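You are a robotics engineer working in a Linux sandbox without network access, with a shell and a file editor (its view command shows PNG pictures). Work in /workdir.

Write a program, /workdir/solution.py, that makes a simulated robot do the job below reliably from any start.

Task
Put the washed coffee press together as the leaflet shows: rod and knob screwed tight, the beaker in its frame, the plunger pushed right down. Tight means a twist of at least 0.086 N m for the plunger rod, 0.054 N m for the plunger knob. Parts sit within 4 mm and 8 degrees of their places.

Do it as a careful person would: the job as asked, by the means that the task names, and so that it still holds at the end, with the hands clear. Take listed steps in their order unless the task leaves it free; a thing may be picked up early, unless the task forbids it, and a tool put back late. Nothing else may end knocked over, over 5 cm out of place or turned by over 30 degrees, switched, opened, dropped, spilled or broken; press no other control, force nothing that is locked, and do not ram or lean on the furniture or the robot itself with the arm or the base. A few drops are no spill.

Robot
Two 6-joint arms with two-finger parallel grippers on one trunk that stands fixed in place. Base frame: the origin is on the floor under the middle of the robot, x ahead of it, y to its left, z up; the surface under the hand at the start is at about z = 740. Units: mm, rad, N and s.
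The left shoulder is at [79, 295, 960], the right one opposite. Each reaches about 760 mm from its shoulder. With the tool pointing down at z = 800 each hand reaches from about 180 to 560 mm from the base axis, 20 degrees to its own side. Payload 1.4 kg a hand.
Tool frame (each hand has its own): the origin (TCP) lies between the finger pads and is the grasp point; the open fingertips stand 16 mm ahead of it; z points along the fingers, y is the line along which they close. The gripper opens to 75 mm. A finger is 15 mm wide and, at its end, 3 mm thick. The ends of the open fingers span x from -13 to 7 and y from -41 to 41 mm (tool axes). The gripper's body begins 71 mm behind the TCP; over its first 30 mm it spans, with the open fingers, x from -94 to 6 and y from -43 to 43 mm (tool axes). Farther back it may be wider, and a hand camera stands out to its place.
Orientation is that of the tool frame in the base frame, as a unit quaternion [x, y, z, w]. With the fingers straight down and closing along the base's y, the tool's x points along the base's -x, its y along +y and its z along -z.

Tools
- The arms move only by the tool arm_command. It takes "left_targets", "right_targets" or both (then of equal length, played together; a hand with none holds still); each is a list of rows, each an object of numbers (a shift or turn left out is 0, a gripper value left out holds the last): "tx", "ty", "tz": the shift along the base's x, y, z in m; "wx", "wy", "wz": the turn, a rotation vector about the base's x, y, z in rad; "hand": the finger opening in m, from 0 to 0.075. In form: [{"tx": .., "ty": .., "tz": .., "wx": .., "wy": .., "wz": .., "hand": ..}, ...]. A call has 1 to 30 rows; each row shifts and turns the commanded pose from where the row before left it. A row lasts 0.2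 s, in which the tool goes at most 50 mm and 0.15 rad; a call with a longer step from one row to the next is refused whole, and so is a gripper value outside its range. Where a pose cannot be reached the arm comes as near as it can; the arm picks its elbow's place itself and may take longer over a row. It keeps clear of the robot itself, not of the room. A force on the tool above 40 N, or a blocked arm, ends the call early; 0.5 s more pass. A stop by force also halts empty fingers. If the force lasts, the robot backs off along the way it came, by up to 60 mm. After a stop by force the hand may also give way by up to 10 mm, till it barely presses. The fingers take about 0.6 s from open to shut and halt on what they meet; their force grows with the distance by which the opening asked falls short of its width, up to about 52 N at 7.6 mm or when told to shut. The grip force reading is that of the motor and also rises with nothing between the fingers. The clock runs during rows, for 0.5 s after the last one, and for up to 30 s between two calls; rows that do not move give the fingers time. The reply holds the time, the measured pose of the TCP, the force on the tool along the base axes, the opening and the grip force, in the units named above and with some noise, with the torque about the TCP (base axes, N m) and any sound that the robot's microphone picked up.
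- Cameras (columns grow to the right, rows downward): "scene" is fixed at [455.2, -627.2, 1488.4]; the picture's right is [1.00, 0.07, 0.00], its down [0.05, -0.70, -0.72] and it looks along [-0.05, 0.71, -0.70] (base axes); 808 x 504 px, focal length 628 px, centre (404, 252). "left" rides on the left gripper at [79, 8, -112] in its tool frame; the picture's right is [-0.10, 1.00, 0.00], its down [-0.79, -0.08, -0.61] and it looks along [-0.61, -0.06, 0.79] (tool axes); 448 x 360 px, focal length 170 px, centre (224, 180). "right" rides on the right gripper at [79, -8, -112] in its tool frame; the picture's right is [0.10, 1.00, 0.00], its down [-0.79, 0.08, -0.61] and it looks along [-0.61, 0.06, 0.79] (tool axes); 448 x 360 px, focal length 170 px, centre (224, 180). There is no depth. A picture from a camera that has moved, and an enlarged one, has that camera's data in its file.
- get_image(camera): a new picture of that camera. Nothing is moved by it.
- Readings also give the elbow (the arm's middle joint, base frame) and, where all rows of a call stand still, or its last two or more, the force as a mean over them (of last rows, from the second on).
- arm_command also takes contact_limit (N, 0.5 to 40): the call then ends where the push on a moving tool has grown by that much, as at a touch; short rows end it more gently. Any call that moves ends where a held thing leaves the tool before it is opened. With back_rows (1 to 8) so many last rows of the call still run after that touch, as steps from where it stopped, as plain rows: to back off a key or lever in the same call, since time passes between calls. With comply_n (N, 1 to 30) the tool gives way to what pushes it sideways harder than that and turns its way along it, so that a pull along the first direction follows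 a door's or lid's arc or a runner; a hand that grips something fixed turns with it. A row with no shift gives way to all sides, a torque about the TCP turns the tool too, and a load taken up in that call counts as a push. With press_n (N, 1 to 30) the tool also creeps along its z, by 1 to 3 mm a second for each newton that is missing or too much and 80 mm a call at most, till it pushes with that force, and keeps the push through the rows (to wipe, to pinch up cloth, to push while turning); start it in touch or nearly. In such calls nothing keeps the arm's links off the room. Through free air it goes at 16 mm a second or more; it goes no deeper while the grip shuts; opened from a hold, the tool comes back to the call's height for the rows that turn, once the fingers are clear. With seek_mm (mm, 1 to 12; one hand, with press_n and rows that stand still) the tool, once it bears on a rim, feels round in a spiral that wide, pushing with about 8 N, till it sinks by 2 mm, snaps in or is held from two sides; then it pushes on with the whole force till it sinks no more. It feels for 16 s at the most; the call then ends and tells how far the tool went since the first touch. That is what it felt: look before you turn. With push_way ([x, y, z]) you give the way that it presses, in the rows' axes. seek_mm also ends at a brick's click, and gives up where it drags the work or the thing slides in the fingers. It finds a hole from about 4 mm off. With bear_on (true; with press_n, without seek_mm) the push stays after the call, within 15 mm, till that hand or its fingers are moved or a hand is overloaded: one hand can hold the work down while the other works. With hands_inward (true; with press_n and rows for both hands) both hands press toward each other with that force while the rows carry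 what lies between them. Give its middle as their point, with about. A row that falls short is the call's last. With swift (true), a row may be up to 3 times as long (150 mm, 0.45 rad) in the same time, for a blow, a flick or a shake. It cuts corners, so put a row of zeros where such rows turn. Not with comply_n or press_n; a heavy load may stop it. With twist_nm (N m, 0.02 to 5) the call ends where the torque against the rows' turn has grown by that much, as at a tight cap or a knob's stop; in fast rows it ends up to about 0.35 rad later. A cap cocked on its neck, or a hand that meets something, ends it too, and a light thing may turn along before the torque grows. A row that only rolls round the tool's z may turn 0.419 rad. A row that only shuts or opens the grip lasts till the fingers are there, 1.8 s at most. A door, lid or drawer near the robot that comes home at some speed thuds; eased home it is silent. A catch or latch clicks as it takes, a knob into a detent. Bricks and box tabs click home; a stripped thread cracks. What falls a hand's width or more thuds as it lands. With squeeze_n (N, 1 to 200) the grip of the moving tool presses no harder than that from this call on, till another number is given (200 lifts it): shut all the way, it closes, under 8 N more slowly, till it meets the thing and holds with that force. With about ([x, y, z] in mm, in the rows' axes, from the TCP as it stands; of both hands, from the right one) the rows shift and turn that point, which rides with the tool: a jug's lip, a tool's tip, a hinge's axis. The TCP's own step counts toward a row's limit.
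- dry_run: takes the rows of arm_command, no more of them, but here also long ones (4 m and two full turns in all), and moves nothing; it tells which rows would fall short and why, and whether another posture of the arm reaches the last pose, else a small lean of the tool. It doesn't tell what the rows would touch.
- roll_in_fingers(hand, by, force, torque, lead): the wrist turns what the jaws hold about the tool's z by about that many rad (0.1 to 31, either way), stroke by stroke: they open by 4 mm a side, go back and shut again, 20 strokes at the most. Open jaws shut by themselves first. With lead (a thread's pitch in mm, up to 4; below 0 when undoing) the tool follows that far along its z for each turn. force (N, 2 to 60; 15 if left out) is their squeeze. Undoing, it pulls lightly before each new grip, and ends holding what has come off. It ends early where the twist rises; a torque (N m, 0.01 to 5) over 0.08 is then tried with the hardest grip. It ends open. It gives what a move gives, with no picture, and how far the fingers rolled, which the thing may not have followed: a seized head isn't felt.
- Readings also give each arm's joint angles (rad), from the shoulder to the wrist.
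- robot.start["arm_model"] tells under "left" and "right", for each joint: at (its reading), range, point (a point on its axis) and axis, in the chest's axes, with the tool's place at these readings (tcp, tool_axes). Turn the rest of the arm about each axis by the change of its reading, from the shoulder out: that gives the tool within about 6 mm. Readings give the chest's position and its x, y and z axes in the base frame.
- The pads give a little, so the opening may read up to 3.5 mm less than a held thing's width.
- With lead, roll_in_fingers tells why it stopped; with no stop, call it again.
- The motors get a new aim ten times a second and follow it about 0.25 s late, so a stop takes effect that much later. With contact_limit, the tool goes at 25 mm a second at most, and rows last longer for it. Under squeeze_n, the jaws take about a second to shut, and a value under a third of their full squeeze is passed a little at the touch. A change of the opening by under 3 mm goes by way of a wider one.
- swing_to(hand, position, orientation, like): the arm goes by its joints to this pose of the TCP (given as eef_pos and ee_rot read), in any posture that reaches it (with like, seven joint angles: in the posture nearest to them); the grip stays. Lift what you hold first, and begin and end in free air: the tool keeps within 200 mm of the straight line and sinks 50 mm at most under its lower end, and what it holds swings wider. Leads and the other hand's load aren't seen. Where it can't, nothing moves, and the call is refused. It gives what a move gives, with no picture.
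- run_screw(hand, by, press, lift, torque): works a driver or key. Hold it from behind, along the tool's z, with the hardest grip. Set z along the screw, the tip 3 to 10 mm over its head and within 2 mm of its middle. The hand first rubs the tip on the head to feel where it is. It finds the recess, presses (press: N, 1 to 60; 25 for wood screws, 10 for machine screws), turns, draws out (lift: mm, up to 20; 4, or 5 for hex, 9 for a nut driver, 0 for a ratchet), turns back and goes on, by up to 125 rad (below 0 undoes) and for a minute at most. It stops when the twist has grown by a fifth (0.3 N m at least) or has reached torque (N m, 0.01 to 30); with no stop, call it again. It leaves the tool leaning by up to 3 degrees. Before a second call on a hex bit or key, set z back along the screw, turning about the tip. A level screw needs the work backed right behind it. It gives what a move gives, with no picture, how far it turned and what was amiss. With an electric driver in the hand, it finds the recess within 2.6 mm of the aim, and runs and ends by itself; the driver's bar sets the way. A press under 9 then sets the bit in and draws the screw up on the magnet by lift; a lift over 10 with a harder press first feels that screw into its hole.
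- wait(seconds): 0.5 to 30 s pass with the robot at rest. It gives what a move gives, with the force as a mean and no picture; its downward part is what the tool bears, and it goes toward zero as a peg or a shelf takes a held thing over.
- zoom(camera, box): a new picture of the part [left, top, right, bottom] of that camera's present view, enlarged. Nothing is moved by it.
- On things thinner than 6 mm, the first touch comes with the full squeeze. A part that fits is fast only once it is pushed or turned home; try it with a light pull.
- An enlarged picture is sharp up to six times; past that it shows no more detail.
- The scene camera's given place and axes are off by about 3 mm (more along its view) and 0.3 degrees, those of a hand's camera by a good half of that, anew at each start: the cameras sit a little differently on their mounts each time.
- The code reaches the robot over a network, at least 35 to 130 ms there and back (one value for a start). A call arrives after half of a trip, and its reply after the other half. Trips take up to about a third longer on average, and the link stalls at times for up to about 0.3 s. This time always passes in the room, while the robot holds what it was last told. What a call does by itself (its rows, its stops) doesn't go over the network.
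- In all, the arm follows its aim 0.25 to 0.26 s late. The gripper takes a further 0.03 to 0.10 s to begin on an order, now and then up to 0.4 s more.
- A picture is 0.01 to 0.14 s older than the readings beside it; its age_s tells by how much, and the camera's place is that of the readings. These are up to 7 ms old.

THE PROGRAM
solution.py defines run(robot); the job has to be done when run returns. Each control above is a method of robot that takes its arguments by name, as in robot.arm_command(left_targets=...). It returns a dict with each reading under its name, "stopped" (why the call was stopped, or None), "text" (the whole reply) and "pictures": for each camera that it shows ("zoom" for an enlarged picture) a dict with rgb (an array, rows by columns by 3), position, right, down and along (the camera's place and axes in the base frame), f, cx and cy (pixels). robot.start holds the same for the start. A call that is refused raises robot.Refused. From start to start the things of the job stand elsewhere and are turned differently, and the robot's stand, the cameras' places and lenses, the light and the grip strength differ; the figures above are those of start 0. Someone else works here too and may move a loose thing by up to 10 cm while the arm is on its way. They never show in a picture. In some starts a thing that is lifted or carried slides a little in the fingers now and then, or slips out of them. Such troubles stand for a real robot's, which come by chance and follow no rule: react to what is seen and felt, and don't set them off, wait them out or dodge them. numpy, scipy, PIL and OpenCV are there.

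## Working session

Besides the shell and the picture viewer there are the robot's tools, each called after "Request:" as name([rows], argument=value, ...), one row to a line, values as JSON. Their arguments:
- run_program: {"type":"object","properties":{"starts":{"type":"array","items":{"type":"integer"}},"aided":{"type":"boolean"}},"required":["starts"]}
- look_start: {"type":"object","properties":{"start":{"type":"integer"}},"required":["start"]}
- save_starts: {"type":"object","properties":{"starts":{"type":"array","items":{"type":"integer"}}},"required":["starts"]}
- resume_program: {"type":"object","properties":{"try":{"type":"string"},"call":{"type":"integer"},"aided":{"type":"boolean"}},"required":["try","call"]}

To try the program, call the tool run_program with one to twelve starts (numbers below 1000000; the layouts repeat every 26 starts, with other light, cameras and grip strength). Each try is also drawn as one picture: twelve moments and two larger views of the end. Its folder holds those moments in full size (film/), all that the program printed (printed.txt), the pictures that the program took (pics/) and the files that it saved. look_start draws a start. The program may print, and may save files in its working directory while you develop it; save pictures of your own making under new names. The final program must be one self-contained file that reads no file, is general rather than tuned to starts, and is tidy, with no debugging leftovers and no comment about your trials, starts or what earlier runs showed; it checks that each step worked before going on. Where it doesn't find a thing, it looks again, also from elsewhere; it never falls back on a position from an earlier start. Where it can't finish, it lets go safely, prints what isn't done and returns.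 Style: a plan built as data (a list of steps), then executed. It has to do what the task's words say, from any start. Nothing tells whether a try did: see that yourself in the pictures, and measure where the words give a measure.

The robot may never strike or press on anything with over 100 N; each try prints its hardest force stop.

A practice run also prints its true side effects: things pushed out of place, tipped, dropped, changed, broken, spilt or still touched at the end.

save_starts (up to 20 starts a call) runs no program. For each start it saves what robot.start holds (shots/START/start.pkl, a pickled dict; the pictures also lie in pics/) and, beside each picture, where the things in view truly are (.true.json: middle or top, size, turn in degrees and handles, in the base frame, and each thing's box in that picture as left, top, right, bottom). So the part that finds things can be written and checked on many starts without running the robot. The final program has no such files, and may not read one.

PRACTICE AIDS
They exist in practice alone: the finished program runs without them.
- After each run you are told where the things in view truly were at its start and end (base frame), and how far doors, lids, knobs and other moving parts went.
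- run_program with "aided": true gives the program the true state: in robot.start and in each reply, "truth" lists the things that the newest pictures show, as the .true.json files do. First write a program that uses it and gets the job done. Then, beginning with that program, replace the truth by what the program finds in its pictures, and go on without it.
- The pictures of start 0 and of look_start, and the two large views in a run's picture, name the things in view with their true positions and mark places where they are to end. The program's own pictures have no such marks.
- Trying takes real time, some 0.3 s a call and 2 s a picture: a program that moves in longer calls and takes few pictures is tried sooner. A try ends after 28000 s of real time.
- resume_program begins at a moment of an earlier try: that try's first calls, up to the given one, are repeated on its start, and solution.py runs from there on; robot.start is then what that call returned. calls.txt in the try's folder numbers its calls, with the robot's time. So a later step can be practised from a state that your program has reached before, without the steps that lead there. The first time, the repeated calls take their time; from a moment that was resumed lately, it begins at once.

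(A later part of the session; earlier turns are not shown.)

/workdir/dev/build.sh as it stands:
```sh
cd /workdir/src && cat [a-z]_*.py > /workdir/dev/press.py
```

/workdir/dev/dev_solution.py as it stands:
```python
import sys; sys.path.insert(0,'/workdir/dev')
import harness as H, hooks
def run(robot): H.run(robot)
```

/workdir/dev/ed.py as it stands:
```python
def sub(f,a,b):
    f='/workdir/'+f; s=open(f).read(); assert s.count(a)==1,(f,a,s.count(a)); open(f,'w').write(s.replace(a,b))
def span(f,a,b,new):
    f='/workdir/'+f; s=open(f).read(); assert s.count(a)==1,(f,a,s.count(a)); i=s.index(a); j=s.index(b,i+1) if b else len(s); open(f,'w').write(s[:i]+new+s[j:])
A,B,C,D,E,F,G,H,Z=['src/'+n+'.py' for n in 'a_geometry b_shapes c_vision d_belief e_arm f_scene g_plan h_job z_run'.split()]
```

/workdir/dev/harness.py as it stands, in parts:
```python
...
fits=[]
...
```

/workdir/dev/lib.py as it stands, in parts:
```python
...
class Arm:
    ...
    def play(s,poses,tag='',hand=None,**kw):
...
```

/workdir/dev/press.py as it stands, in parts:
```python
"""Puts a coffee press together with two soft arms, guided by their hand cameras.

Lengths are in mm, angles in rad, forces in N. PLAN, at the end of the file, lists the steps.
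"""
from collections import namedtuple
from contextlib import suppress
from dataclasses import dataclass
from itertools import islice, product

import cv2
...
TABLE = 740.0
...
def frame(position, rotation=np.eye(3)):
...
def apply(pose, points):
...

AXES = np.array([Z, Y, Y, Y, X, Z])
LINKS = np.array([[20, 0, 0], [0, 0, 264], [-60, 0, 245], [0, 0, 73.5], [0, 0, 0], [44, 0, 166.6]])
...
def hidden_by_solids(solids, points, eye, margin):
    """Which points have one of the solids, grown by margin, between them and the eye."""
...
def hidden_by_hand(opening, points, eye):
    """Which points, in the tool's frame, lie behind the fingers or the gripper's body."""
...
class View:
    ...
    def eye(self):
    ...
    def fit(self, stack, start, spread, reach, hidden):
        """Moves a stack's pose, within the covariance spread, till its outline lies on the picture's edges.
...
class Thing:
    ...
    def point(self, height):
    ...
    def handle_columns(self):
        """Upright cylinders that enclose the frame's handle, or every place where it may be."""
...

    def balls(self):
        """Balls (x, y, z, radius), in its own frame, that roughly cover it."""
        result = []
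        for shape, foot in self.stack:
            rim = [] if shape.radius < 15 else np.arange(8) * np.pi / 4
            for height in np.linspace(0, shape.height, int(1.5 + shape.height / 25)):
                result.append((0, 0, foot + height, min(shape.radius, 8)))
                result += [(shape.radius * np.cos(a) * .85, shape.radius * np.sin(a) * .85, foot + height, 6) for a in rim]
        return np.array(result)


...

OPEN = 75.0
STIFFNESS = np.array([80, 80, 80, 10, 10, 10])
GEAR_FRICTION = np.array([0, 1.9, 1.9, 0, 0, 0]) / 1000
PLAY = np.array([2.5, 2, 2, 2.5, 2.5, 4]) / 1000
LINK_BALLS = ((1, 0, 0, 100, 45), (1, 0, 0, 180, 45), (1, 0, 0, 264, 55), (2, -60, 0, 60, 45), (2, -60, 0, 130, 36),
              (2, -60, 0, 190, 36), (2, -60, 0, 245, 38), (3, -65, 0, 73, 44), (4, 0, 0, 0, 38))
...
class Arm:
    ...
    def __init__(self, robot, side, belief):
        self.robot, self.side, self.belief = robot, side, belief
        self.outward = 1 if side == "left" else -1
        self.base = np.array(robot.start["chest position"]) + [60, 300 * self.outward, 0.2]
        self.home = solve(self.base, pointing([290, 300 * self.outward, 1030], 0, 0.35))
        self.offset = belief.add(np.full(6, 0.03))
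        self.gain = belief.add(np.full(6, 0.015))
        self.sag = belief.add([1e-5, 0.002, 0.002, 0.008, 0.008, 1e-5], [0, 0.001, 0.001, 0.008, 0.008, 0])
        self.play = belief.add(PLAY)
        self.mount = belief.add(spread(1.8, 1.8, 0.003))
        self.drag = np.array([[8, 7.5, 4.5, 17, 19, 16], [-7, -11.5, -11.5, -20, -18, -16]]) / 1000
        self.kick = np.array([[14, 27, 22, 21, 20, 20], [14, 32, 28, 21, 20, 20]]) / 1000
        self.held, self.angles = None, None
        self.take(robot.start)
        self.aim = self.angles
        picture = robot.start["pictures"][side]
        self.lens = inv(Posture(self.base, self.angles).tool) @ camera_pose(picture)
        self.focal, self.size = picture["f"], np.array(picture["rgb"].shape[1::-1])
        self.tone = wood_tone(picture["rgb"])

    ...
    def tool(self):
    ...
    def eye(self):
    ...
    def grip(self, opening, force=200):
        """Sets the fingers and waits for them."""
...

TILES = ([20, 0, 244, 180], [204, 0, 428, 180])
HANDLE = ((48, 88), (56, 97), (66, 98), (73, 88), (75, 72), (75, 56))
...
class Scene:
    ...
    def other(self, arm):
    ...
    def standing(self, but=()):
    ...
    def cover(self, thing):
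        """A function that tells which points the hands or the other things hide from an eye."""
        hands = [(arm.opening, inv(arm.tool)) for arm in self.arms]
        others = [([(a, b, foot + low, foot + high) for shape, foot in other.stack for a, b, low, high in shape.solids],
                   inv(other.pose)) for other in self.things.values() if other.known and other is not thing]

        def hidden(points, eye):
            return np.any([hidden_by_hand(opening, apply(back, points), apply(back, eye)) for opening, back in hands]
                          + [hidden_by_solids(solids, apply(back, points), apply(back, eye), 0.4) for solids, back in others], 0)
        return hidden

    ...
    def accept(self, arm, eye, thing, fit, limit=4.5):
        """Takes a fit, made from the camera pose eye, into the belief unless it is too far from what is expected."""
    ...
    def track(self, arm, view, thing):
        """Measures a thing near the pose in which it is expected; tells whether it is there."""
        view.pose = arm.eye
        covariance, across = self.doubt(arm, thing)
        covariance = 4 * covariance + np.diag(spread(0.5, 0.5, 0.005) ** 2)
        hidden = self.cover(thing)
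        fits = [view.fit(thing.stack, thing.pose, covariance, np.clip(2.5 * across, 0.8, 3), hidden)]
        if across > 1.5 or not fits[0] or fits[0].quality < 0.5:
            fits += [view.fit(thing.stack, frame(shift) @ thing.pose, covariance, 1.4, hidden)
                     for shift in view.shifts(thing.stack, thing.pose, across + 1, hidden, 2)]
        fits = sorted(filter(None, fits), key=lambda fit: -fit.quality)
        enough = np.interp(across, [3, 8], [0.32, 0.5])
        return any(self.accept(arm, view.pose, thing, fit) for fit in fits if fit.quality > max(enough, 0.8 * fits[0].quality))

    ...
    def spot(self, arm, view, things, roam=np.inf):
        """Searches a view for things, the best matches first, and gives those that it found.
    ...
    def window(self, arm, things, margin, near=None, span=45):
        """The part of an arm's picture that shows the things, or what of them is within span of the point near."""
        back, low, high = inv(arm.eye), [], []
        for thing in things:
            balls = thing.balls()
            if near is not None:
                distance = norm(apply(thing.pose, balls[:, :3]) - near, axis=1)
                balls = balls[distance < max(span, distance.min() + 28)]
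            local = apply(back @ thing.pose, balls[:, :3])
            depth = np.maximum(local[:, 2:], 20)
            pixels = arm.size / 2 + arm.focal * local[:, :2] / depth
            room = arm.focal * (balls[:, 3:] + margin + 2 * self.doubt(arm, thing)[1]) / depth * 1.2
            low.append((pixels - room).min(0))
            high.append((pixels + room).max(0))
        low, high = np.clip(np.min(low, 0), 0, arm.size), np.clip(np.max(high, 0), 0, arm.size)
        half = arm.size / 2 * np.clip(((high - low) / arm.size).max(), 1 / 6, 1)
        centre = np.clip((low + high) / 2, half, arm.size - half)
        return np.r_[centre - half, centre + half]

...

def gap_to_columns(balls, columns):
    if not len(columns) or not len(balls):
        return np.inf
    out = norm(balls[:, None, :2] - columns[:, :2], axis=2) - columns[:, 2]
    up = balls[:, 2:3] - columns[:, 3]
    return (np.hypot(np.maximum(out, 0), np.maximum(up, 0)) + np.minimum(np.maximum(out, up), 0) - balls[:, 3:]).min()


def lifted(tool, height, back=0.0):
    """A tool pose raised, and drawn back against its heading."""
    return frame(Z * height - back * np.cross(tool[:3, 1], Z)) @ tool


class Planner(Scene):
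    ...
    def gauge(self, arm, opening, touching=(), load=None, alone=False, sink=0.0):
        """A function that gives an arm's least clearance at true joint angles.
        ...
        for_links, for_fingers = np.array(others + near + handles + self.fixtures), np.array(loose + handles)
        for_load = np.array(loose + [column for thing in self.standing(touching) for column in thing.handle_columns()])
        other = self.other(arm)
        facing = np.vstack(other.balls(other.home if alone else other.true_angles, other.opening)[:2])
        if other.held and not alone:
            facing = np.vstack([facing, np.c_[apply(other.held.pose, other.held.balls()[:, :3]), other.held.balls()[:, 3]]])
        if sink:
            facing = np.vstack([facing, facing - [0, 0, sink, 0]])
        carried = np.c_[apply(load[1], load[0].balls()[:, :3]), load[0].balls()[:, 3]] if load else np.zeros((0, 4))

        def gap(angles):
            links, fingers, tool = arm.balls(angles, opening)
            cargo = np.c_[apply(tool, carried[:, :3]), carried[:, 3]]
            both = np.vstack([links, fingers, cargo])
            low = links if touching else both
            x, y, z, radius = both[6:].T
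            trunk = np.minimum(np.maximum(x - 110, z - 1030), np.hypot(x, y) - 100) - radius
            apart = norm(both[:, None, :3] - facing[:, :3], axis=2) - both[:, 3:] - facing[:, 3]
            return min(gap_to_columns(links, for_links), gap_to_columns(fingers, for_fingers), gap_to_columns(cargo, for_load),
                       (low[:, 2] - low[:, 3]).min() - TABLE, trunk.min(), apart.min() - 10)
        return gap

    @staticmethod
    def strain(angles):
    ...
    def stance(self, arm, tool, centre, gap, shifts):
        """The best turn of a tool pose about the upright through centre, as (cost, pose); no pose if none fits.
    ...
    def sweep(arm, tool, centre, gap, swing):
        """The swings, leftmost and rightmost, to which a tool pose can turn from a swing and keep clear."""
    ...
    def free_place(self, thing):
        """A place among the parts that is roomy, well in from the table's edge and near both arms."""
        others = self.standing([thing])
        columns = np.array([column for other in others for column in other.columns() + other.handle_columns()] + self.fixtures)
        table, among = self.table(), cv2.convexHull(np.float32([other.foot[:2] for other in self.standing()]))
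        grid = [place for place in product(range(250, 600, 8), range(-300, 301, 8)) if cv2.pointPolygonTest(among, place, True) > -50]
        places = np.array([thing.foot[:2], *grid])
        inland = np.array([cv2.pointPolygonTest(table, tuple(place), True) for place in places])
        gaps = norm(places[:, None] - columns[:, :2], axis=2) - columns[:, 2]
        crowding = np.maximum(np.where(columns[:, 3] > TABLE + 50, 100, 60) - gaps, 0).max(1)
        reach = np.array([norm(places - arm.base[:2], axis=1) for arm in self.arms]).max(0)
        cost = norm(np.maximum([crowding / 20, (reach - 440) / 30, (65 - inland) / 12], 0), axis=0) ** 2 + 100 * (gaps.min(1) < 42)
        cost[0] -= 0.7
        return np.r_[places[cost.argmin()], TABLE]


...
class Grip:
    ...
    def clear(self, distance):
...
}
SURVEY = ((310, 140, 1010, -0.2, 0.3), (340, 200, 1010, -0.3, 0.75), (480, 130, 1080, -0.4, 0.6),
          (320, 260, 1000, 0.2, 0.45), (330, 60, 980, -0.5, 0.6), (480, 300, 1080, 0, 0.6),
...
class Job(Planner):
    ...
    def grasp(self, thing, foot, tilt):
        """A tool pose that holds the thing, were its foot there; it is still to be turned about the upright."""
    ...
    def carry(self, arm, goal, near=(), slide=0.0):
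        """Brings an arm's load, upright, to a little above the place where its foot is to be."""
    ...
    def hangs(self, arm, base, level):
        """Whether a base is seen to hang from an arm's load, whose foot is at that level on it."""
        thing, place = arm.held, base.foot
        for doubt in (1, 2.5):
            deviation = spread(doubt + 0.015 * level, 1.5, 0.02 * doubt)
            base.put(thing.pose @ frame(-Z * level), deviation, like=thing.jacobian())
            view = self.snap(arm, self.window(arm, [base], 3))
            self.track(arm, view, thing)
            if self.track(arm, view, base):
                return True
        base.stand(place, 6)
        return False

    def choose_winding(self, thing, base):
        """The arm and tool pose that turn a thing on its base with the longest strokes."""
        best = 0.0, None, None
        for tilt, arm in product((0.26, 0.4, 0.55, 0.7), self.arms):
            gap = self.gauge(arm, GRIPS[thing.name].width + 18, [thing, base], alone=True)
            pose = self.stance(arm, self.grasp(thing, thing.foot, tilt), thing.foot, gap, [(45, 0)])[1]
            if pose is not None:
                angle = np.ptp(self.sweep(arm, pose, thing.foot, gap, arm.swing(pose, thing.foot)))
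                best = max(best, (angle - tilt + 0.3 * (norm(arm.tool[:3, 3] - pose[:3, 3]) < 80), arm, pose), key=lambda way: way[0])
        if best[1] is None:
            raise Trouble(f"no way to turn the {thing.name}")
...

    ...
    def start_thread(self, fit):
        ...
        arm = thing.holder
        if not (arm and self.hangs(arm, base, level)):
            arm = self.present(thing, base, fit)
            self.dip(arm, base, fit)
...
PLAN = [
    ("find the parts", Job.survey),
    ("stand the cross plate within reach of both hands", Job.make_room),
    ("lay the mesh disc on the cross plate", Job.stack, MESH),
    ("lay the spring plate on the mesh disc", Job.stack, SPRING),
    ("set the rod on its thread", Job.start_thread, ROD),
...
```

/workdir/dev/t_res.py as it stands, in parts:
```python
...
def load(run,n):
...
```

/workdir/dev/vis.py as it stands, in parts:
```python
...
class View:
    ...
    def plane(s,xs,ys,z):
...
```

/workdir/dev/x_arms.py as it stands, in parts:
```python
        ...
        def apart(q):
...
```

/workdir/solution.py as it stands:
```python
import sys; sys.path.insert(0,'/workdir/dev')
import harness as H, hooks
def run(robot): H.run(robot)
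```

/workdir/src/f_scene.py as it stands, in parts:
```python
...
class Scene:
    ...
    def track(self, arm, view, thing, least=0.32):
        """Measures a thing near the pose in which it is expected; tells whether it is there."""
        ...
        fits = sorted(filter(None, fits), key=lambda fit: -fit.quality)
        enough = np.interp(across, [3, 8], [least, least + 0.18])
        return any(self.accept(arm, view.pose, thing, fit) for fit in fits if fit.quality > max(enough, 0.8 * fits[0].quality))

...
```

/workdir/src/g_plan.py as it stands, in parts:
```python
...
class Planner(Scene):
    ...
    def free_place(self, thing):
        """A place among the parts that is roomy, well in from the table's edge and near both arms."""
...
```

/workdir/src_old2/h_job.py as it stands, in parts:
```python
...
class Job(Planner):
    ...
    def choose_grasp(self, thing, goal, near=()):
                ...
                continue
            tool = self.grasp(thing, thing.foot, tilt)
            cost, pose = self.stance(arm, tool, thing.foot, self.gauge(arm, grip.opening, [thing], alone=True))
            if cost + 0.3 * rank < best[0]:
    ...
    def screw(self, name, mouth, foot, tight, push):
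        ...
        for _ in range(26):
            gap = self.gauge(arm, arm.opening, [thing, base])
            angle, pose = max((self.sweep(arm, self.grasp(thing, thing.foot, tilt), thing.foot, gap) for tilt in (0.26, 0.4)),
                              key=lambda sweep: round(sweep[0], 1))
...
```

```bash
cd /workdir/dev; python3 - <<'E'
from ed import *
sub(H,"            if self.track(arm, view, base):\n                return True","            if self.track(arm, view, base, 0.34 if \"lid\" in base.parts else 0.26):\n                return True")
sub(H,"    def choose_winding(self","""    def carry_hanging(self, arm, base, level):
        \"\"\"Brings a base that hangs from an arm's load to a little above a free place.\"\"\"
        thing, own, place = arm.held, arm.held.parts, self.free_place(base)
        thing.parts, base.known = {**own, **{name: foot - level for name, foot in base.parts.items()}}, False
        try:
            self.carry(arm, place + Z * level)
        finally:
            thing.parts = own

    def choose_winding(self""")
sub(H,"""        if not (arm and self.hangs(arm, base, level)):
            arm = self.present""","""        if arm and self.hangs(arm, base, level):
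            self.carry_hanging(arm, base, level)
        else:
            arm = self.present""")
E
sh build.sh; sed -n 1,200p sim.py | head -120; wc -l mock.py
```

```text
"""Runs the whole plan with an ideal robot and ideal sight, to test the planning."""
import sys,traceback,time; sys.path.insert(0,'/workdir/dev')
import os; os.environ['OMP_NUM_THREADS']='1'; os.environ['OPENBLAS_NUM_THREADS']='1'
from mock import *
np.set_printoptions(precision=2,suppress=True,linewidth=200)
notes=[]; cur={}
def send(s,aims,swift=False):
    s.note(s.reading_for(cur['end']) if cur.get('end') is not None else s.angles); cur['end']=None
Arm.send=send
L=Arm.leads
def leads(s,path,push=0.): cur['end']=path[-1]; cur['rows']=cur.get('rows',0)+len(path); return [s.angles]
Arm.leads=leads
Arm.anchor=lambda s:None
def trim(s,point,goal,free,tol):
    miss=(np.eye(3)-np.outer(free,free)/(free@free))@(goal-point); s.note(s.reading_for(solve(s.base,frame(miss)@s.tool)))
Arm.trim=trim
def grip(s,o,f=200):
    if o: s.opening=o
    else:
        t=min([t for t in cur['job'].things.values() if t.known and t.name in GRIPS],key=lambda t:norm(t.point(GRIPS[t.name].height)-s.tool[:3,3])); s.opening=GRIPS[t.name].width-2
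Arm.grip=grip
Scene.look=lambda s,arm,*th,**k:[True]*len(th)
Job.hangs=lambda *a:True
Scene.orient=lambda *a:None
S=Job.stroke
def stroke(s,arm,path,p):
    a=abs(path[0]-path[-1])[5]; S(arm,path,p); cur['n']=cur.get('n',0)+1; cur['ang']=a; return .1+.2*(cur['n']>4)
Job.stroke=stroke
SE=Job.measure
def measure(s,eyes,t,d): t.level=min(t.level,cur['fit'].seat); return SE(s,eyes,t,d)
Job.measure=measure
CG=Job.choose_grasp
def cg(s,t,*a):
    r=CG(s,t,*a); notes.append(f'{t.name[:2]}:{r[0].side[0]}{np.arccos(-r[1][2,2]):.2f}'); return r
Job.choose_grasp=cg
def variant(s,k):
    job=make(s)
    if k:
        rng=np.random.default_rng(1000*s+k); T=job.things
        if k%2:
            for t in T.values(): t.put(frame(t.foot*[1,-1,1]),spread(.3,.1,.003))
        shift=np.r_[rng.uniform(-20,20),rng.uniform(-30,30),0]
        for t in T.values(): t.put(frame(t.foot+shift),spread(.3,.1,.003))
        for n in rng.permutation(['cross plate','lid','knob','frame','beaker'])[:2]:
            for _ in range(50):
                a=rng.uniform(0,7); p=T[n].foot+rng.uniform(30,90)*np.array([np.cos(a),np.sin(a),0])
                if 260<p[0]<660 and all(norm((p-o.foot)[:2])>o.shape.radius+T[n].shape.radius+45+25*('frame' in (o.name,n)) for o in T.values() if o is not T[n]): T[n].put(frame(p),spread(.3,.1,.003)); break
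        for _ in range(50):
            a=rng.uniform(0,7); T['frame'].handle=np.array([np.cos(a),np.sin(a),0])
            if all(norm((T['frame'].foot+75*T['frame'].handle-o.foot)[:2])>o.shape.radius+20 for o in T.values() if o.name!='frame'): break
        job.survey()
    return job
def one(sk):
    s,k=sk; notes.clear(); cur.clear(); job=cur['job']=variant(s,k); t0=time.time(); ok=True
    try:
        for label,step,*a in PLAN[1:]:
            cur.update(n=0,fit=a[0] if a else None); step(job,*a)
            if step is Job.tighten: notes.append('sw%.1f'%cur['ang'])
            if step is Job.make_room: notes.append(str([int(norm((job.things['cross plate'].foot-a.base)[:2])) for a in job.arms]))
    except Trouble as e: notes.append(f'FAIL {step.__name__}: {e} @'+traceback.extract_tb(sys.exc_info()[2])[-2].name); ok=False; pickle.dump(job.things and {n:(t.foot,t.known) for n,t in job.things.items()},open(f'/workdir/tmp/fail{s}_{k}.pkl','wb'))
    except Exception as e: notes.append(traceback.format_exc()[-500:]); ok=False
    return ok,f'{s}/{k} {time.time()-t0:.0f}s '+' '.join(notes)
if __name__=='__main__':
    from multiprocessing import Pool
    ks=eval(sys.argv[1]); ss=eval(sys.argv[2]) if len(sys.argv)>2 else range(13)
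    res=Pool(2).map(one,[(s,k) for k in ks for s in ss],1)
    for ok,t in res:
        if not ok or len(res)<=13: print(t if len(res)<=13 else t.split()[0]+' '+t[t.find('FAIL'):])
    print(sum(r[0] for r in res),'of',len(res))
21 mock.py
```

```bash
cd /workdir; time python3 dev/sim.py '[0,1,2]'
```

```text
39 of 39
real	5m12.132s
user	9m59.177s
sys	0m0.621s
```

```bash
cd /workdir; awk 'length>120{print FILENAME":"FNR": "length" "$0}' src/*.py; python3 -m pyflakes dev/press.py 2>&1 | head; python3 -m pycodestyle --version 2>&1 | head -1
```

```text
src/a_geometry.py:110: 121         centres = np.vstack([(self.points[1:] + self.points[[2, 3, 4, 5, 5]])[:4] / 2, apply(self.tool, [-38, 0, -100])])
src/b_shapes.py:42: 121         walls=((8, 1, 15), (3, 26, 137), (2.5, 140, 147)), solids=((0, 8, 0, 16), (0, 3, 16, 139), (0, 2.5, 139, 147.5)),
src/d_belief.py:134: 127         return [(*(self.foot + self.handle * out)[:2], 8, self.foot[2] + top) for out, top in ((48, 99), (60, 107), (73, 101))]
src/d_belief.py:143: 123                 result += [(shape.radius * np.cos(a) * .85, shape.radius * np.sin(a) * .85, foot + height, 6) for a in rim]
src/e_arm.py:246: 127         """Takes a point of the hand down by a turn of the shoulder alone; the other joints stick, which makes the way true."""
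src/f_scene.py:36: 129                           + [hidden_by_solids(solids, apply(back, points), apply(back, eye), 0.4) for solids, back in others], 0)
src/f_scene.py:79: 127         return any(self.accept(arm, view.pose, thing, fit) for fit in fits if fit.quality > max(enough, 0.8 * fits[0].quality))
src/g_plan.py:35: 124             facing = np.vstack([facing, np.c_[apply(other.held.pose, other.held.balls()[:, :3]), other.held.balls()[:, 3]]])
src/g_plan.py:46: 123             trunk = np.min([np.maximum(x - 157, z - 880), np.maximum(x - 125, z - 1030), np.hypot(x, y) - 100], 0) - radius
src/g_plan.py:48: 127             return min(gap_to_columns(links, for_links), gap_to_columns(fingers, for_fingers), gap_to_columns(cargo, for_load),
src/g_plan.py:197: 127         columns = np.array([column for other in others for column in other.columns() + other.handle_columns()] + self.fixtures)
src/g_plan.py:199: 134         grid = [place for place in product(range(250, 600, 8), range(-300, 301, 8)) if cv2.pointPolygonTest(among, place, True) > -50]
src/g_plan.py:205: 131         cost = norm(np.maximum([crowding / 20, (reach - 440) / 30, (65 - inland) / 12], 0), axis=0) ** 2 + 100 * (gaps.min(1) < 42)
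src/h_job.py:78: 126                     self.spot(arm, view, [thing for thing in things if thing.merit <= enough], roam if round_ < 3 else np.inf)
src/h_job.py:103: 121         """The best turn of a tool pose that holds a thing at the goal, slides it down and leaves it, as (cost, pose)."""
src/h_job.py:115: 122             cost, pose = self.stance(arm, self.grasp(thing, thing.foot, tilt), thing.foot, gap, [(30, 0), grip.clear(55)])
src/h_job.py:234: 122         """Holds the load so that a turn of the shoulder alone takes its entry to the mouth; gives how far it is above."""
src/h_job.py:264: 135         points = np.array([target.point(height + up) + out for up in (-8, 0, 10, 25) for out in (0 * X, 8 * X, -8 * X, 8 * Y, -8 * Y)])
src/h_job.py:374: 134                 best = max(best, (angle - tilt + 0.3 * (norm(arm.tool[:3, 3] - pose[:3, 3]) < 80), arm, pose), key=lambda way: way[0])
src/h_job.py:389: 130         self.fixtures += [(*(last + rear * (2000 + back)), 2000, TABLE + top) for back, top in ((80, 90), (130, 180), (180, 270))]
src/h_job.py:452: 134             first, last = self.sweep(arm, frame(thing.foot) @ offset, thing.foot, self.gauge(arm, arm.opening, [thing, base]), middle)
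python3.13: No module named pyflakes
python3.13: No module named pycodestyle
```

```bash
cd /workdir/dev; python3 - <<'E'
from ed import *
sub(A,'''"""Puts a coffee press together with two soft arms, guided by their hand cameras.

Lengths are in mm, angles in rad, forces in N. PLAN, at the end of the file, lists the steps.
"""''','''"""Puts a coffee press together with two soft arms, guided by their hand cameras.

PLAN, at the end of the file, lists the steps. The parts are found by laying their known outlines on the edges in the
pictures. Every sighting feeds one filter, which holds the poses of the parts and the errors of the arms' readings.
While one hand sets a part on another, the other hand's camera watches from the side. Each step checks its result by
sight or by twist; after a mishap the hands draw back, the table is searched again, and the step is taken up anew.

Lengths are in mm, angles in rad, forces in N, twists in N m; poses are 4 x 4 matrices in the base frame.
"""''')
sub(A,'''AXES = np.array([Z, Y, Y, Y, X, Z])''','''# From the shoulder out: each joint's axis, the link behind it, its range, and the moving masses in kg.
AXES = np.array([Z, Y, Y, Y, X, Z])''')
sub(A,'''        centres = np.vstack([(self.points[1:] + self.points[[2, 3, 4, 5, 5]])[:4] / 2, apply(self.tool, [-38, 0, -100])])''',
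'''        centres = np.vstack([(self.points[1:5] + self.points[2:]) / 2, apply(self.tool, [-38, 0, -100])])''')
sub(B,'''        walls=((8, 1, 15), (3, 26, 137), (2.5, 140, 147)), solids=((0, 8, 0, 16), (0, 3, 16, 139), (0, 2.5, 139, 147.5)),
''','''        walls=((8, 1, 15), (3, 26, 137), (2.5, 140, 147)),
        solids=((0, 8, 0, 16), (0, 3, 16, 139), (0, 2.5, 139, 147.5)),
''')
sub(D,'''        return [(*(self.foot + self.handle * out)[:2], 8, self.foot[2] + top) for out, top in ((48, 99), (60, 107), (73, 101))]''',
'''        return [(*(self.foot + self.handle * out)[:2], 8, self.foot[2] + top)
                for out, top in ((48, 99), (60, 107), (73, 101))]''')
span(D,'''    def balls(self):''','''        return np.array(result)''','''    def balls(self, pose=np.eye(4)):
        """Balls (x, y, z, radius) that roughly cover it in a pose."""
        result = []
        for shape, foot in self.stack:
            rim = [] if shape.radius < 15 else 0.85 * shape.radius * np.exp(1j * np.arange(8) * np.pi / 4)
            for height in np.linspace(0, shape.height, int(1.5 + shape.height / 25)):
                result.append((0, 0, foot + height, min(shape.radius, 8)))
                result += [(point.real, point.imag, foot + height, 6) for point in rim]
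''')
sub(D,'''        return np.array(result)''','''        result = np.array(result)
        return np.c_[apply(pose, result[:, :3]), result[:, 3]]''')
sub(E,'''OPEN = 75.0
STIFFNESS''','''OPEN = 75.0
# For each joint: N m a rad of lead, rad of friction a N m of load, and the deviation of its play.
STIFFNESS''')
sub(E,'''LINK_BALLS = (''','''# Balls that cover an arm: (link, x, y, z, radius) in a link's frame, (x, y, z, radius) in the tool's.
LINK_BALLS = (''')
sub(E,'''"""Takes a point of the hand down by a turn of the shoulder alone; the other joints stick, which makes the way true."""''',
'''"""Takes a point of the hand down by the shoulder alone; the other joints stick, which keeps the way true."""''')
sub(E,'''        self.drag = np.array(''','''        # How far an aim must lead each joint, forth and back, to keep it moving and to break it loose.
        self.drag = np.array(''')
span(F,'''            return np.any([hidden_by_hand(''','''        return hidden''','''            masks = [hidden_by_hand(opening, apply(back, points), apply(back, eye)) for opening, back in hands]
            masks += [hidden_by_solids(solids, apply(back, points), apply(back, eye), 0.4) for solids, back in others]
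            return np.any(masks, 0)
''')
sub(F,'''        enough = np.interp(across, [3, 8], [least, least + 0.18])
        return any(self.accept(arm, view.pose, thing, fit) for fit in fits if fit.quality > max(enough, 0.8 * fits[0].quality))''',
'''        enough = max(np.interp(across, [3, 8], [least, least + 0.18]), 0.8 * fits[0].quality if fits else 0)
        return any(self.accept(arm, view.pose, thing, fit) for fit in fits if fit.quality > enough)''')
sub(F,'''"""Measures a thing near the pose in which it is expected; tells whether it is there."""''','''"""Measures a thing near its expected pose; tells whether at least that share of its outline shows there."""''')
sub(F,'''TILES = (''','''# The halves of a hand camera's picture that look past the fingers, the course (out, up) of the frame's handle,
# the corners of the area to search, and a grid on the table's plane.
TILES = (''')
sub(F,'''            balls = thing.balls()
            if near is not None:
                distance = norm(apply(thing.pose, balls[:, :3]) - near, axis=1)
                balls = balls[distance < max(span, distance.min() + 28)]
            local = apply(back @ thing.pose, balls[:, :3])''','''            balls = thing.balls(thing.pose)
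            if near is not None:
                distance = norm(balls[:, :3] - near, axis=1)
                balls = balls[distance < max(span, distance.min() + 28)]
            local = apply(back, balls[:, :3])''')
sub(G,'''np.vstack([facing, np.c_[apply(other.held.pose, other.held.balls()[:, :3]), other.held.balls()[:, 3]]])''','''np.vstack([facing, other.held.balls(other.held.pose)])''')
sub(G,'''np.c_[apply(load[1], load[0].balls()[:, :3]), load[0].balls()[:, 3]] if load''','''load[0].balls(load[1]) if load''')
span(G,'''            x, y, z, radius = both[6:].T''','''        return gap

    @static''','''            apart = norm(both[:, None, :3] - facing[:, :3], axis=2) - both[:, 3:] - facing[:, 3]
            return min(gap_to_columns(links, for_links), gap_to_columns(fingers, for_fingers),
                       gap_to_columns(cargo, for_load), gap_to_trunk(both[6:]),
                       (low[:, 2] - low[:, 3]).min() - TABLE, apart.min() - 10)
''')
sub(G,'''def lifted(''','''def gap_to_trunk(balls):
    """The least clearance from the robot's beam, its shoulders and its mast."""
    x, y, z, radius = balls.T
    return (np.min([np.maximum(x - 157, z - 880), np.maximum(x - 125, z - 1030), np.hypot(x, y) - 100], 0) - radius).min()


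def lifted('''.replace('''    return (np.min([np.maximum(x - 157, z - 880), np.maximum(x - 125, z - 1030), np.hypot(x, y) - 100], 0) - radius).min()''','''    gaps = np.array([np.maximum(x - 157, z - 880), np.maximum(x - 125, z - 1030), np.hypot(x, y) - 100])
    return (gaps - radius).min()'''))
sub(G,'''def gap_to_columns(balls, columns):
''','''def gap_to_columns(balls, columns):
    """The least clearance between balls (x, y, z, radius) and upright cylinders (x, y, radius, top)."""
''')
span(G,'''        others = self.standing([thing])
        columns''','''        inland =''','''        columns = [column for other in self.standing([thing]) for column in other.columns() + other.handle_columns()]
        columns = np.array(columns + self.fixtures)
        table, among = self.table(), cv2.convexHull(np.float32([other.foot[:2] for other in self.standing()]))
        grid = product(range(250, 600, 8), range(-300, 301, 8))
        places = np.array([thing.foot[:2], *(spot for spot in grid if cv2.pointPolygonTest(among, spot, True) > -50)])
''')
sub(G,'''axis=0) ** 2 + 100 * (gaps.min(1) < 42)
''','''axis=0) ** 2
        cost += 100 * (gaps.min(1) < 42)
''')
sub(H,'''                    self.spot(arm, view, [thing for thing in things if thing.merit <= enough], roam if round_ < 3 else np.inf)''',
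'''                    doubtful = [thing for thing in things if thing.merit <= enough]
                    self.spot(arm, view, doubtful, roam if round_ < 3 else np.inf)''')
sub(H,'''"""The best turn of a tool pose that holds a thing at the goal, slides it down and leaves it, as (cost, pose)."""''','''"""The best turn, as (cost, pose), of a tool pose that holds a thing at the goal, slides it and leaves it."""''')
sub(H,'''            cost, pose = self.stance(arm, self.grasp(thing, thing.foot, tilt), thing.foot, gap, [(30, 0), grip.clear(55)])''',
'''            tool = self.grasp(thing, thing.foot, tilt)
            cost, pose = self.stance(arm, tool, thing.foot, gap, [(30, 0), grip.clear(55)])''')
sub(H,'''"""Holds the load so that a turn of the shoulder alone takes its entry to the mouth; gives how far it is above."""''','''"""Holds the load so that the shoulder alone can take its entry to the mouth; gives how far it is above."""''')
sub(H,'''        points = np.array([target.point(height + up) + out for up in (-8, 0, 10, 25) for out in (0 * X, 8 * X, -8 * X, 8 * Y, -8 * Y)])''',
'''        around = 8 * np.array([0 * X, X, -X, Y, -Y])
        points = np.vstack([target.point(height + up) + around for up in (-8, 0, 10, 25)])''')
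sub(H,'''                best = max(best, (angle - tilt + 0.3 * (norm(arm.tool[:3, 3] - pose[:3, 3]) < 80), arm, pose), key=lambda way: way[0])''',
'''                at_hand = norm(arm.tool[:3, 3] - pose[:3, 3]) < 80
                best = max(best, (angle - tilt + 0.3 * at_hand, arm, pose), key=lambda way: way[0])''')
sub(H,'''        self.fixtures += [(*(last + rear * (2000 + back)), 2000, TABLE + top) for back, top in ((80, 90), (130, 180), (180, 270))]''',
'''        self.fixtures += [(*(last + rear * (2000 + back)), 2000, TABLE + top)
                          for back, top in ((80, 90), (130, 180), (180, 270))]''')
sub(H,'''            first, last = self.sweep(arm, frame(thing.foot) @ offset, thing.foot, self.gauge(arm, arm.opening, [thing, base]), middle)''',
'''            gap = self.gauge(arm, arm.opening, [thing, base])
            first, last = self.sweep(arm, frame(thing.foot) @ offset, thing.foot, gap, middle)''')
sub(H,'''SURVEY = (''','''# Where a hand goes to look over the table: x, y towards its own side, z, heading and tilt.
SURVEY = (''')
E
sh build.sh; cd ..; awk 'length>120{print FILENAME":"FNR": "length" "$0}' src/*.py; wc dev/press.py; python3 dev/sim.py '[0]' '[0,5,7,11]'; cp dev/press.py solution.py
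```

```text
 1846 11526 94000 dev/press.py
0/0 13s cr:l0.26 [462, 413] me:r0.26 sp:r0.40 ro:l0.26 sw3.0 li:r0.55 kn:r0.26 sw3.0 pl:r1.25 be:r1.22
5/0 12s cr:r0.26 [438, 360] me:l0.26 sp:l0.40 ro:l0.40 sw3.0 li:r0.55 kn:r0.26 sw3.0 pl:r0.55 be:l1.22
7/0 10s cr:l0.55 [385, 469] me:l0.26 sp:l0.40 ro:l0.40 sw3.0 li:r0.55 kn:l0.26 sw3.0 pl:r0.55 be:r1.18
11/0 10s cr:r0.26 [389, 452] me:l0.26 sp:l0.40 ro:l0.26 sw3.0 li:r0.55 kn:r0.26 sw3.0 pl:r0.55 be:l1.18
4 of 4
```

Request:
run_program(starts=[82,86])

```text
start 82: the program ran to its end; ended at 933 s after 512 calls; force stops 0; side effects: none; picture: runs/038_start82/film.png
truly, at the start (base frame, mm): cross plate middle [367.0, -20.0, 749.0], turned -124.0 degrees; mesh disc middle [320.0, 136.0, 759.0], turned -90.0 degrees; spring plate middle [415.0, 135.0, 760.0], turned -90.0 degrees; press lid middle [350.0, -143.0, 759.0], turned -55.0 degrees; glass beaker middle [491.0, -142.0, 799.0], turned 106.0 degrees; press frame middle [513.0, 12.0, 793.0], turned 31.0 degrees; plunger rod middle [495.0, 134.0, 822.0], turned 180.0 degrees; plunger knob middle [397.0, -231.0, 752.0], turned -162.0 degrees; drying board middle [400.0, 135.0, 749.0], turned -90.0 degrees; tea towel middle [386.0, -407.0, 757.0]; pizza box lid flap middle [435.0, 377.0, 741.0], turned to 0.0 degrees (shut 90.0, open 0.0); pizza box right lid wing middle [326.0, 487.0, 741.0], turned to 0.0 degrees (shut 90.0, open 0.0)
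truly, at the end (base frame, mm): cross plate middle [489.0, -7.0, 758.0], turned -126.0 degrees; mesh disc middle [489.0, -7.0, 752.0], turned -132.0 degrees; spring plate middle [489.0, -7.0, 754.0], turned -125.0 degrees; press lid middle [489.0, -7.0, 871.0], turned 124.0 degrees; glass beaker middle [489.0, -7.0, 805.0], turned 123.0 degrees; press frame middle [507.0, 8.0, 793.0], turned 38.0 degrees; plunger rod middle [489.0, -7.0, 830.0], turned 125.0 degrees; plunger knob middle [489.0, -7.0, 909.0], turned 71.0 degrees; tea towel middle [386.0, -407.0, 757.0]; pizza box lid flap middle [435.0, 377.0, 741.0], turned to 0.0 degrees (shut 90.0, open 0.0); drying board middle [400.0, 135.0, 749.0], turned -90.0 degrees; pizza box right lid wing middle [326.0, 487.0, 741.0], turned to 0.0 degrees (shut 90.0, open 0.0); pizza box lid middle [435.0, 491.0, 741.0], turned to 0.0 degrees (shut 90.0, open 0.0); pizza box left lid wing middle [544.0, 487.0, 741.0], turned to 0.0 degrees (shut 90.0, open 0.0); pizza box back wall middle [435.0, 609.0, 741.0], turned to -0.0 degrees (shut 90.0, open 0.0)
truly, parts that move: pizza box lid flap turns from 90 (shut) to 0 (open) degrees: 0 at the start, 0 to 0 on the way, 0 at the end; pizza box right lid wing turns from 90 (shut) to 0 (open) degrees: 0 at the start, 0 to 0 on the way, 0 at the end; pizza box lid turns from 90 (shut) to 0 (open) degrees: 0 at the start, 0 to 0 on the way, 0 at the end; pizza box left lid wing turns from 90 (shut) to 0 (open) degrees: 0 at the start, 0 to 0 on the way, 0 at the end; pizza box right back ear turns from 90 (shut) to 0 (open) degrees: 0 at the start, 0 to 0 on the way, 0 at the end; pizza box back wall turns from 90 (shut) to 0 (open) degrees: -0 at the start, -0 to -0 on the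 way, -0 at the end
The coffee press is put together.

start 86: the program ran to its end; ended at 1378 s after 783 calls; force stops 0; side effects: none; picture: runs/038_start86/film.png
truly, at the start (base frame, mm): cross plate middle [437.0, 20.0, 749.0], turned -20.0 degrees; mesh disc middle [445.0, 174.0, 759.0], turned -72.0 degrees; spring plate middle [536.0, 202.0, 760.0], turned -72.0 degrees; press lid middle [593.0, 29.0, 759.0], turned 166.0 degrees; glass beaker middle [479.0, -200.0, 799.0], turned -26.0 degrees; press frame middle [600.0, -95.0, 793.0], turned 172.0 degrees; plunger rod middle [612.0, 227.0, 822.0], turned -162.0 degrees; plunger knob middle [494.0, -57.0, 752.0], turned 128.0 degrees; tea towel middle [486.0, -407.0, 757.0]; drying board middle [521.0, 198.0, 749.0], turned -72.0 degrees; pizza box lid flap middle [535.0, 377.0, 741.0], turned to 0.0 degrees (shut 90.0, open 0.0); pizza box right lid wing middle [426.0, 487.0, 741.0], turned to 0.0 degrees (shut 90.0, open 0.0)
truly, at the end (base frame, mm): cross plate middle [461.0, -214.0, 759.0], turned -13.0 degrees; mesh disc middle [460.0, -212.0, 753.0], turned -114.0 degrees; spring plate middle [460.0, -212.0, 755.0], turned -127.0 degrees; press lid middle [477.0, -238.0, 875.0], turned 160.0 degrees; glass beaker middle [459.0, -210.0, 799.0], turned -7.0 degrees; press frame middle [561.0, -28.0, 767.0], turned -136.0 degrees; plunger rod middle [470.0, -228.0, 829.0], turned 142.0 degrees; plunger knob middle [480.0, -244.0, 905.0], turned 124.0 degrees; tea towel middle [486.0, -407.0, 757.0]; pizza box right lid wing middle [426.0, 487.0, 741.0], turned to 0.0 degrees (shut 90.0, open 0.0); drying board middle [521.0, 198.0, 749.0], turned -72.0 degrees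; pizza box lid flap middle [535.0, 377.0, 741.0], turned to 0.0 degrees (shut 90.0, open 0.0); pizza box lid middle [535.0, 491.0, 741.0], turned to 0.0 degrees (shut 90.0, open 0.0); pizza box right back ear middle [418.0, 610.0, 741.0], turned to 0.0 degrees (shut 90.0, open 0.0)
truly, parts that move: pizza box lid flap turns from 90 (shut) to 0 (open) degrees: 0 at the start, 0 to 0 on the way, 0 at the end; pizza box right lid wing turns from 90 (shut) to 0 (open) degrees: 0 at the start, 0 to 0 on the way, 0 at the end; pizza box lid turns from 90 (shut) to 0 (open) degrees: 0 at the start, 0 to 0 on the way, 0 at the end; pizza box right back ear turns from 90 (shut) to 0 (open) degrees: 0 at the start, 0 to 0 on the way, 0 at the end; pizza box left lid wing turns from 90 (shut) to 0 (open) degrees: 0 at the start, 0 to 0 on the way, 0 at the end; pizza box back wall turns from 90 (shut) to 0 (open) degrees: -0 at the start, -0 to -0 on the way, -0 at the end; pizza box left back ear turns from 90 (shut) to 0 (open) degrees: 0 at the start, 0 to 0 on the way, 0 at the end
Stopped: no way to bring the beaker to its place. Not done: stand the beaker in its frame; take the hands clear.
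```

View /workdir/runs/038_start86/film.png

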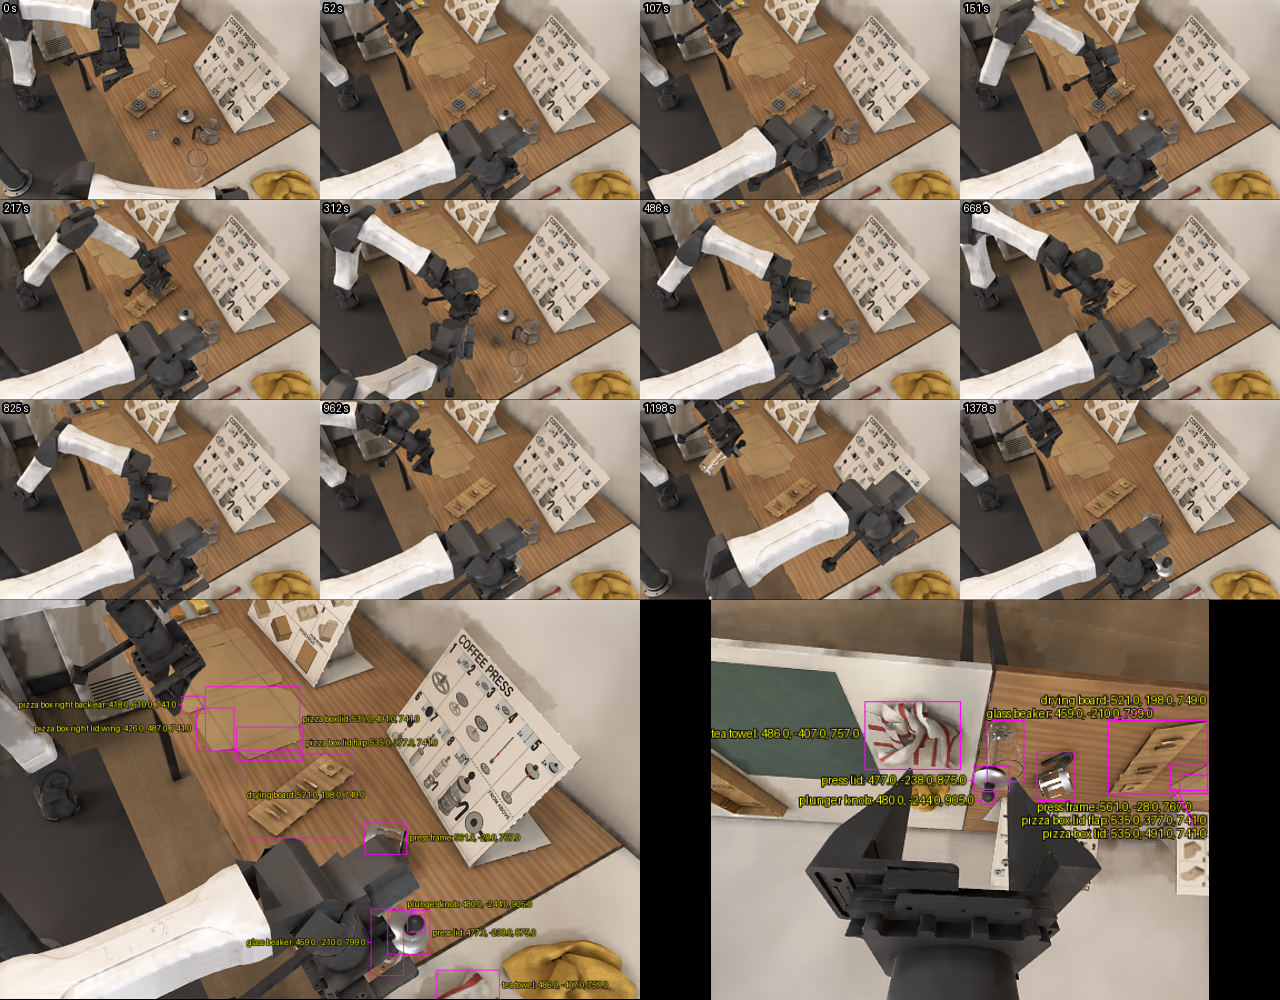

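```bash
cd /workdir; cp solution.py fallback_038.py; ls runs/038_start86 runs/038_start86/pics | head -30; ls runs/038_start86/pics | wc -l
```

```text
runs/038_start86:
calls.txt
film
film.png
pics
printed.txt
solution.py

runs/038_start86/pics:
000_left.json
000_left.png
000_right.json
000_right.png
000_scene.json
000_scene.png
005_zoom.json
005_zoom.png
006_zoom.json
006_zoom.png
011_zoom.json
011_zoom.png
012_zoom.json
012_zoom.png
018_zoom.json
018_zoom.png
019_zoom.json
019_zoom.png
025_zoom.json
025_zoom.png
026_zoom.json
494
```

```bash
cd /workdir; cat > dev/pics.py <<'E'
import sys,glob,cv2,numpy as np,re,json
run,cols,lo,hi=sys.argv[1],int(sys.argv[2]),int(sys.argv[3]),int(sys.argv[4]); st=int(sys.argv[5]) if len(sys.argv)>5 else 1
fs=[f for f in sorted(glob.glob(f'/workdir/runs/{run}/pics/*_zoom.png')) if lo<=int(re.findall(r'(\d+)_zoom',f)[0])<=hi][::st]
W=1400//cols; ims=[]
for f in fs:
    im=cv2.resize(cv2.imread(f),(W,W*4//5),interpolation=cv2.INTER_AREA); cv2.putText(im,re.findall(r'(\d+)_zoom',f)[0],(2,13),0,.5,(0,255,255)); ims.append(im)
while len(ims)%cols: ims.append(0*ims[0])
cv2.imwrite('/workdir/tmp/a.png',np.vstack([np.hstack(ims[i:i+cols]) for i in range(0,len(ims),cols)])); print(len(fs))
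E
awk '$2>880 && $2<1120' runs/038_start86/calls.txt | awk 'NR==1{print} END{print}'; python3 dev/pics.py 038_start86 8 500 660 2
```

```text
506 884.5 s arm_command
636 1115.2 s zoom
25
```

View /workdir/tmp/a.png

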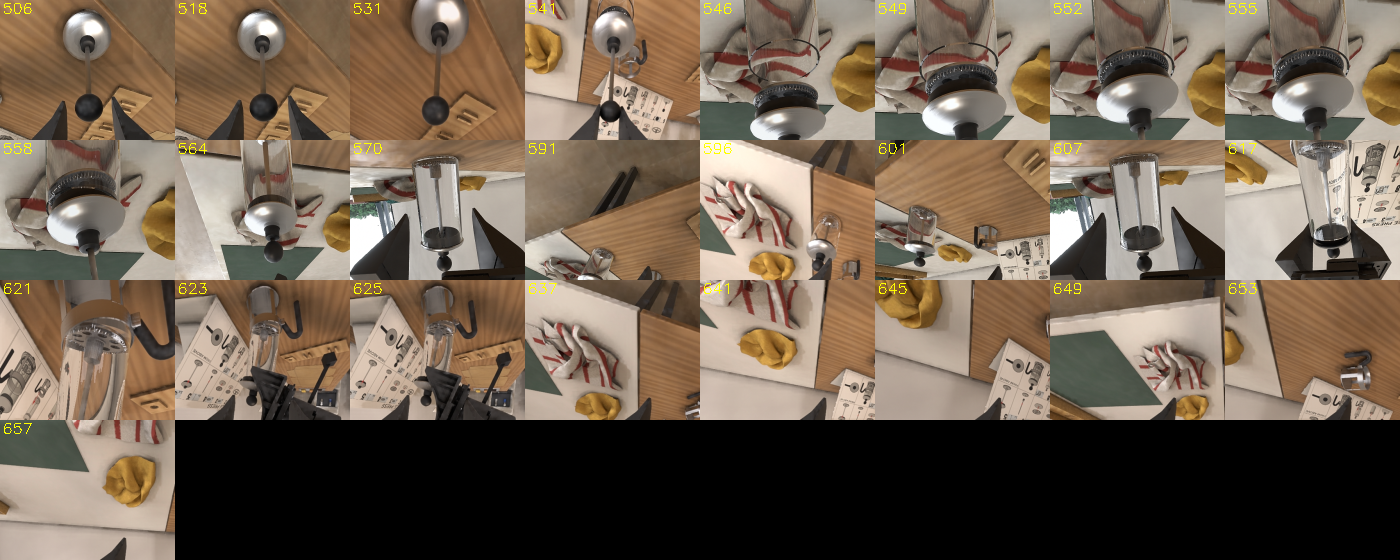

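```bash
cd /workdir; cp dev/dev_solution.py solution.py; python3 dev/pics.py 038_start86 4 616 636 1; sed -n '615,640p' runs/038_start86/calls.txt | tr '\n' ';'
```

```text
8
615 1081.1 s arm_command;616 1083.0 s arm_command;617 1085.0 s arm_command;618 1086.2 s arm_command;619 1086.9 s arm_command;620 1089.9 s arm_command;621 1094.2 s arm_command;622 1094.9 s swing_to;623 1094.9 s zoom;624 1095.3 s zoom;625 1099.4 s arm_command;626 1100.2 s swing_to;627 1100.2 s zoom;628 1100.8 s zoom;629 1106.8 s arm_command;630 1107.5 s swing_to;631 1107.5 s zoom;632 1107.9 s zoom;633 1113.3 s arm_command;634 1114.0 s swing_to;635 1114.1 s zoom;636 1115.2 s zoom;637 1120.7 s arm_command;638 1121.5 s swing_to;639 1121.5 s zoom;640 1122.6 s zoom;
```

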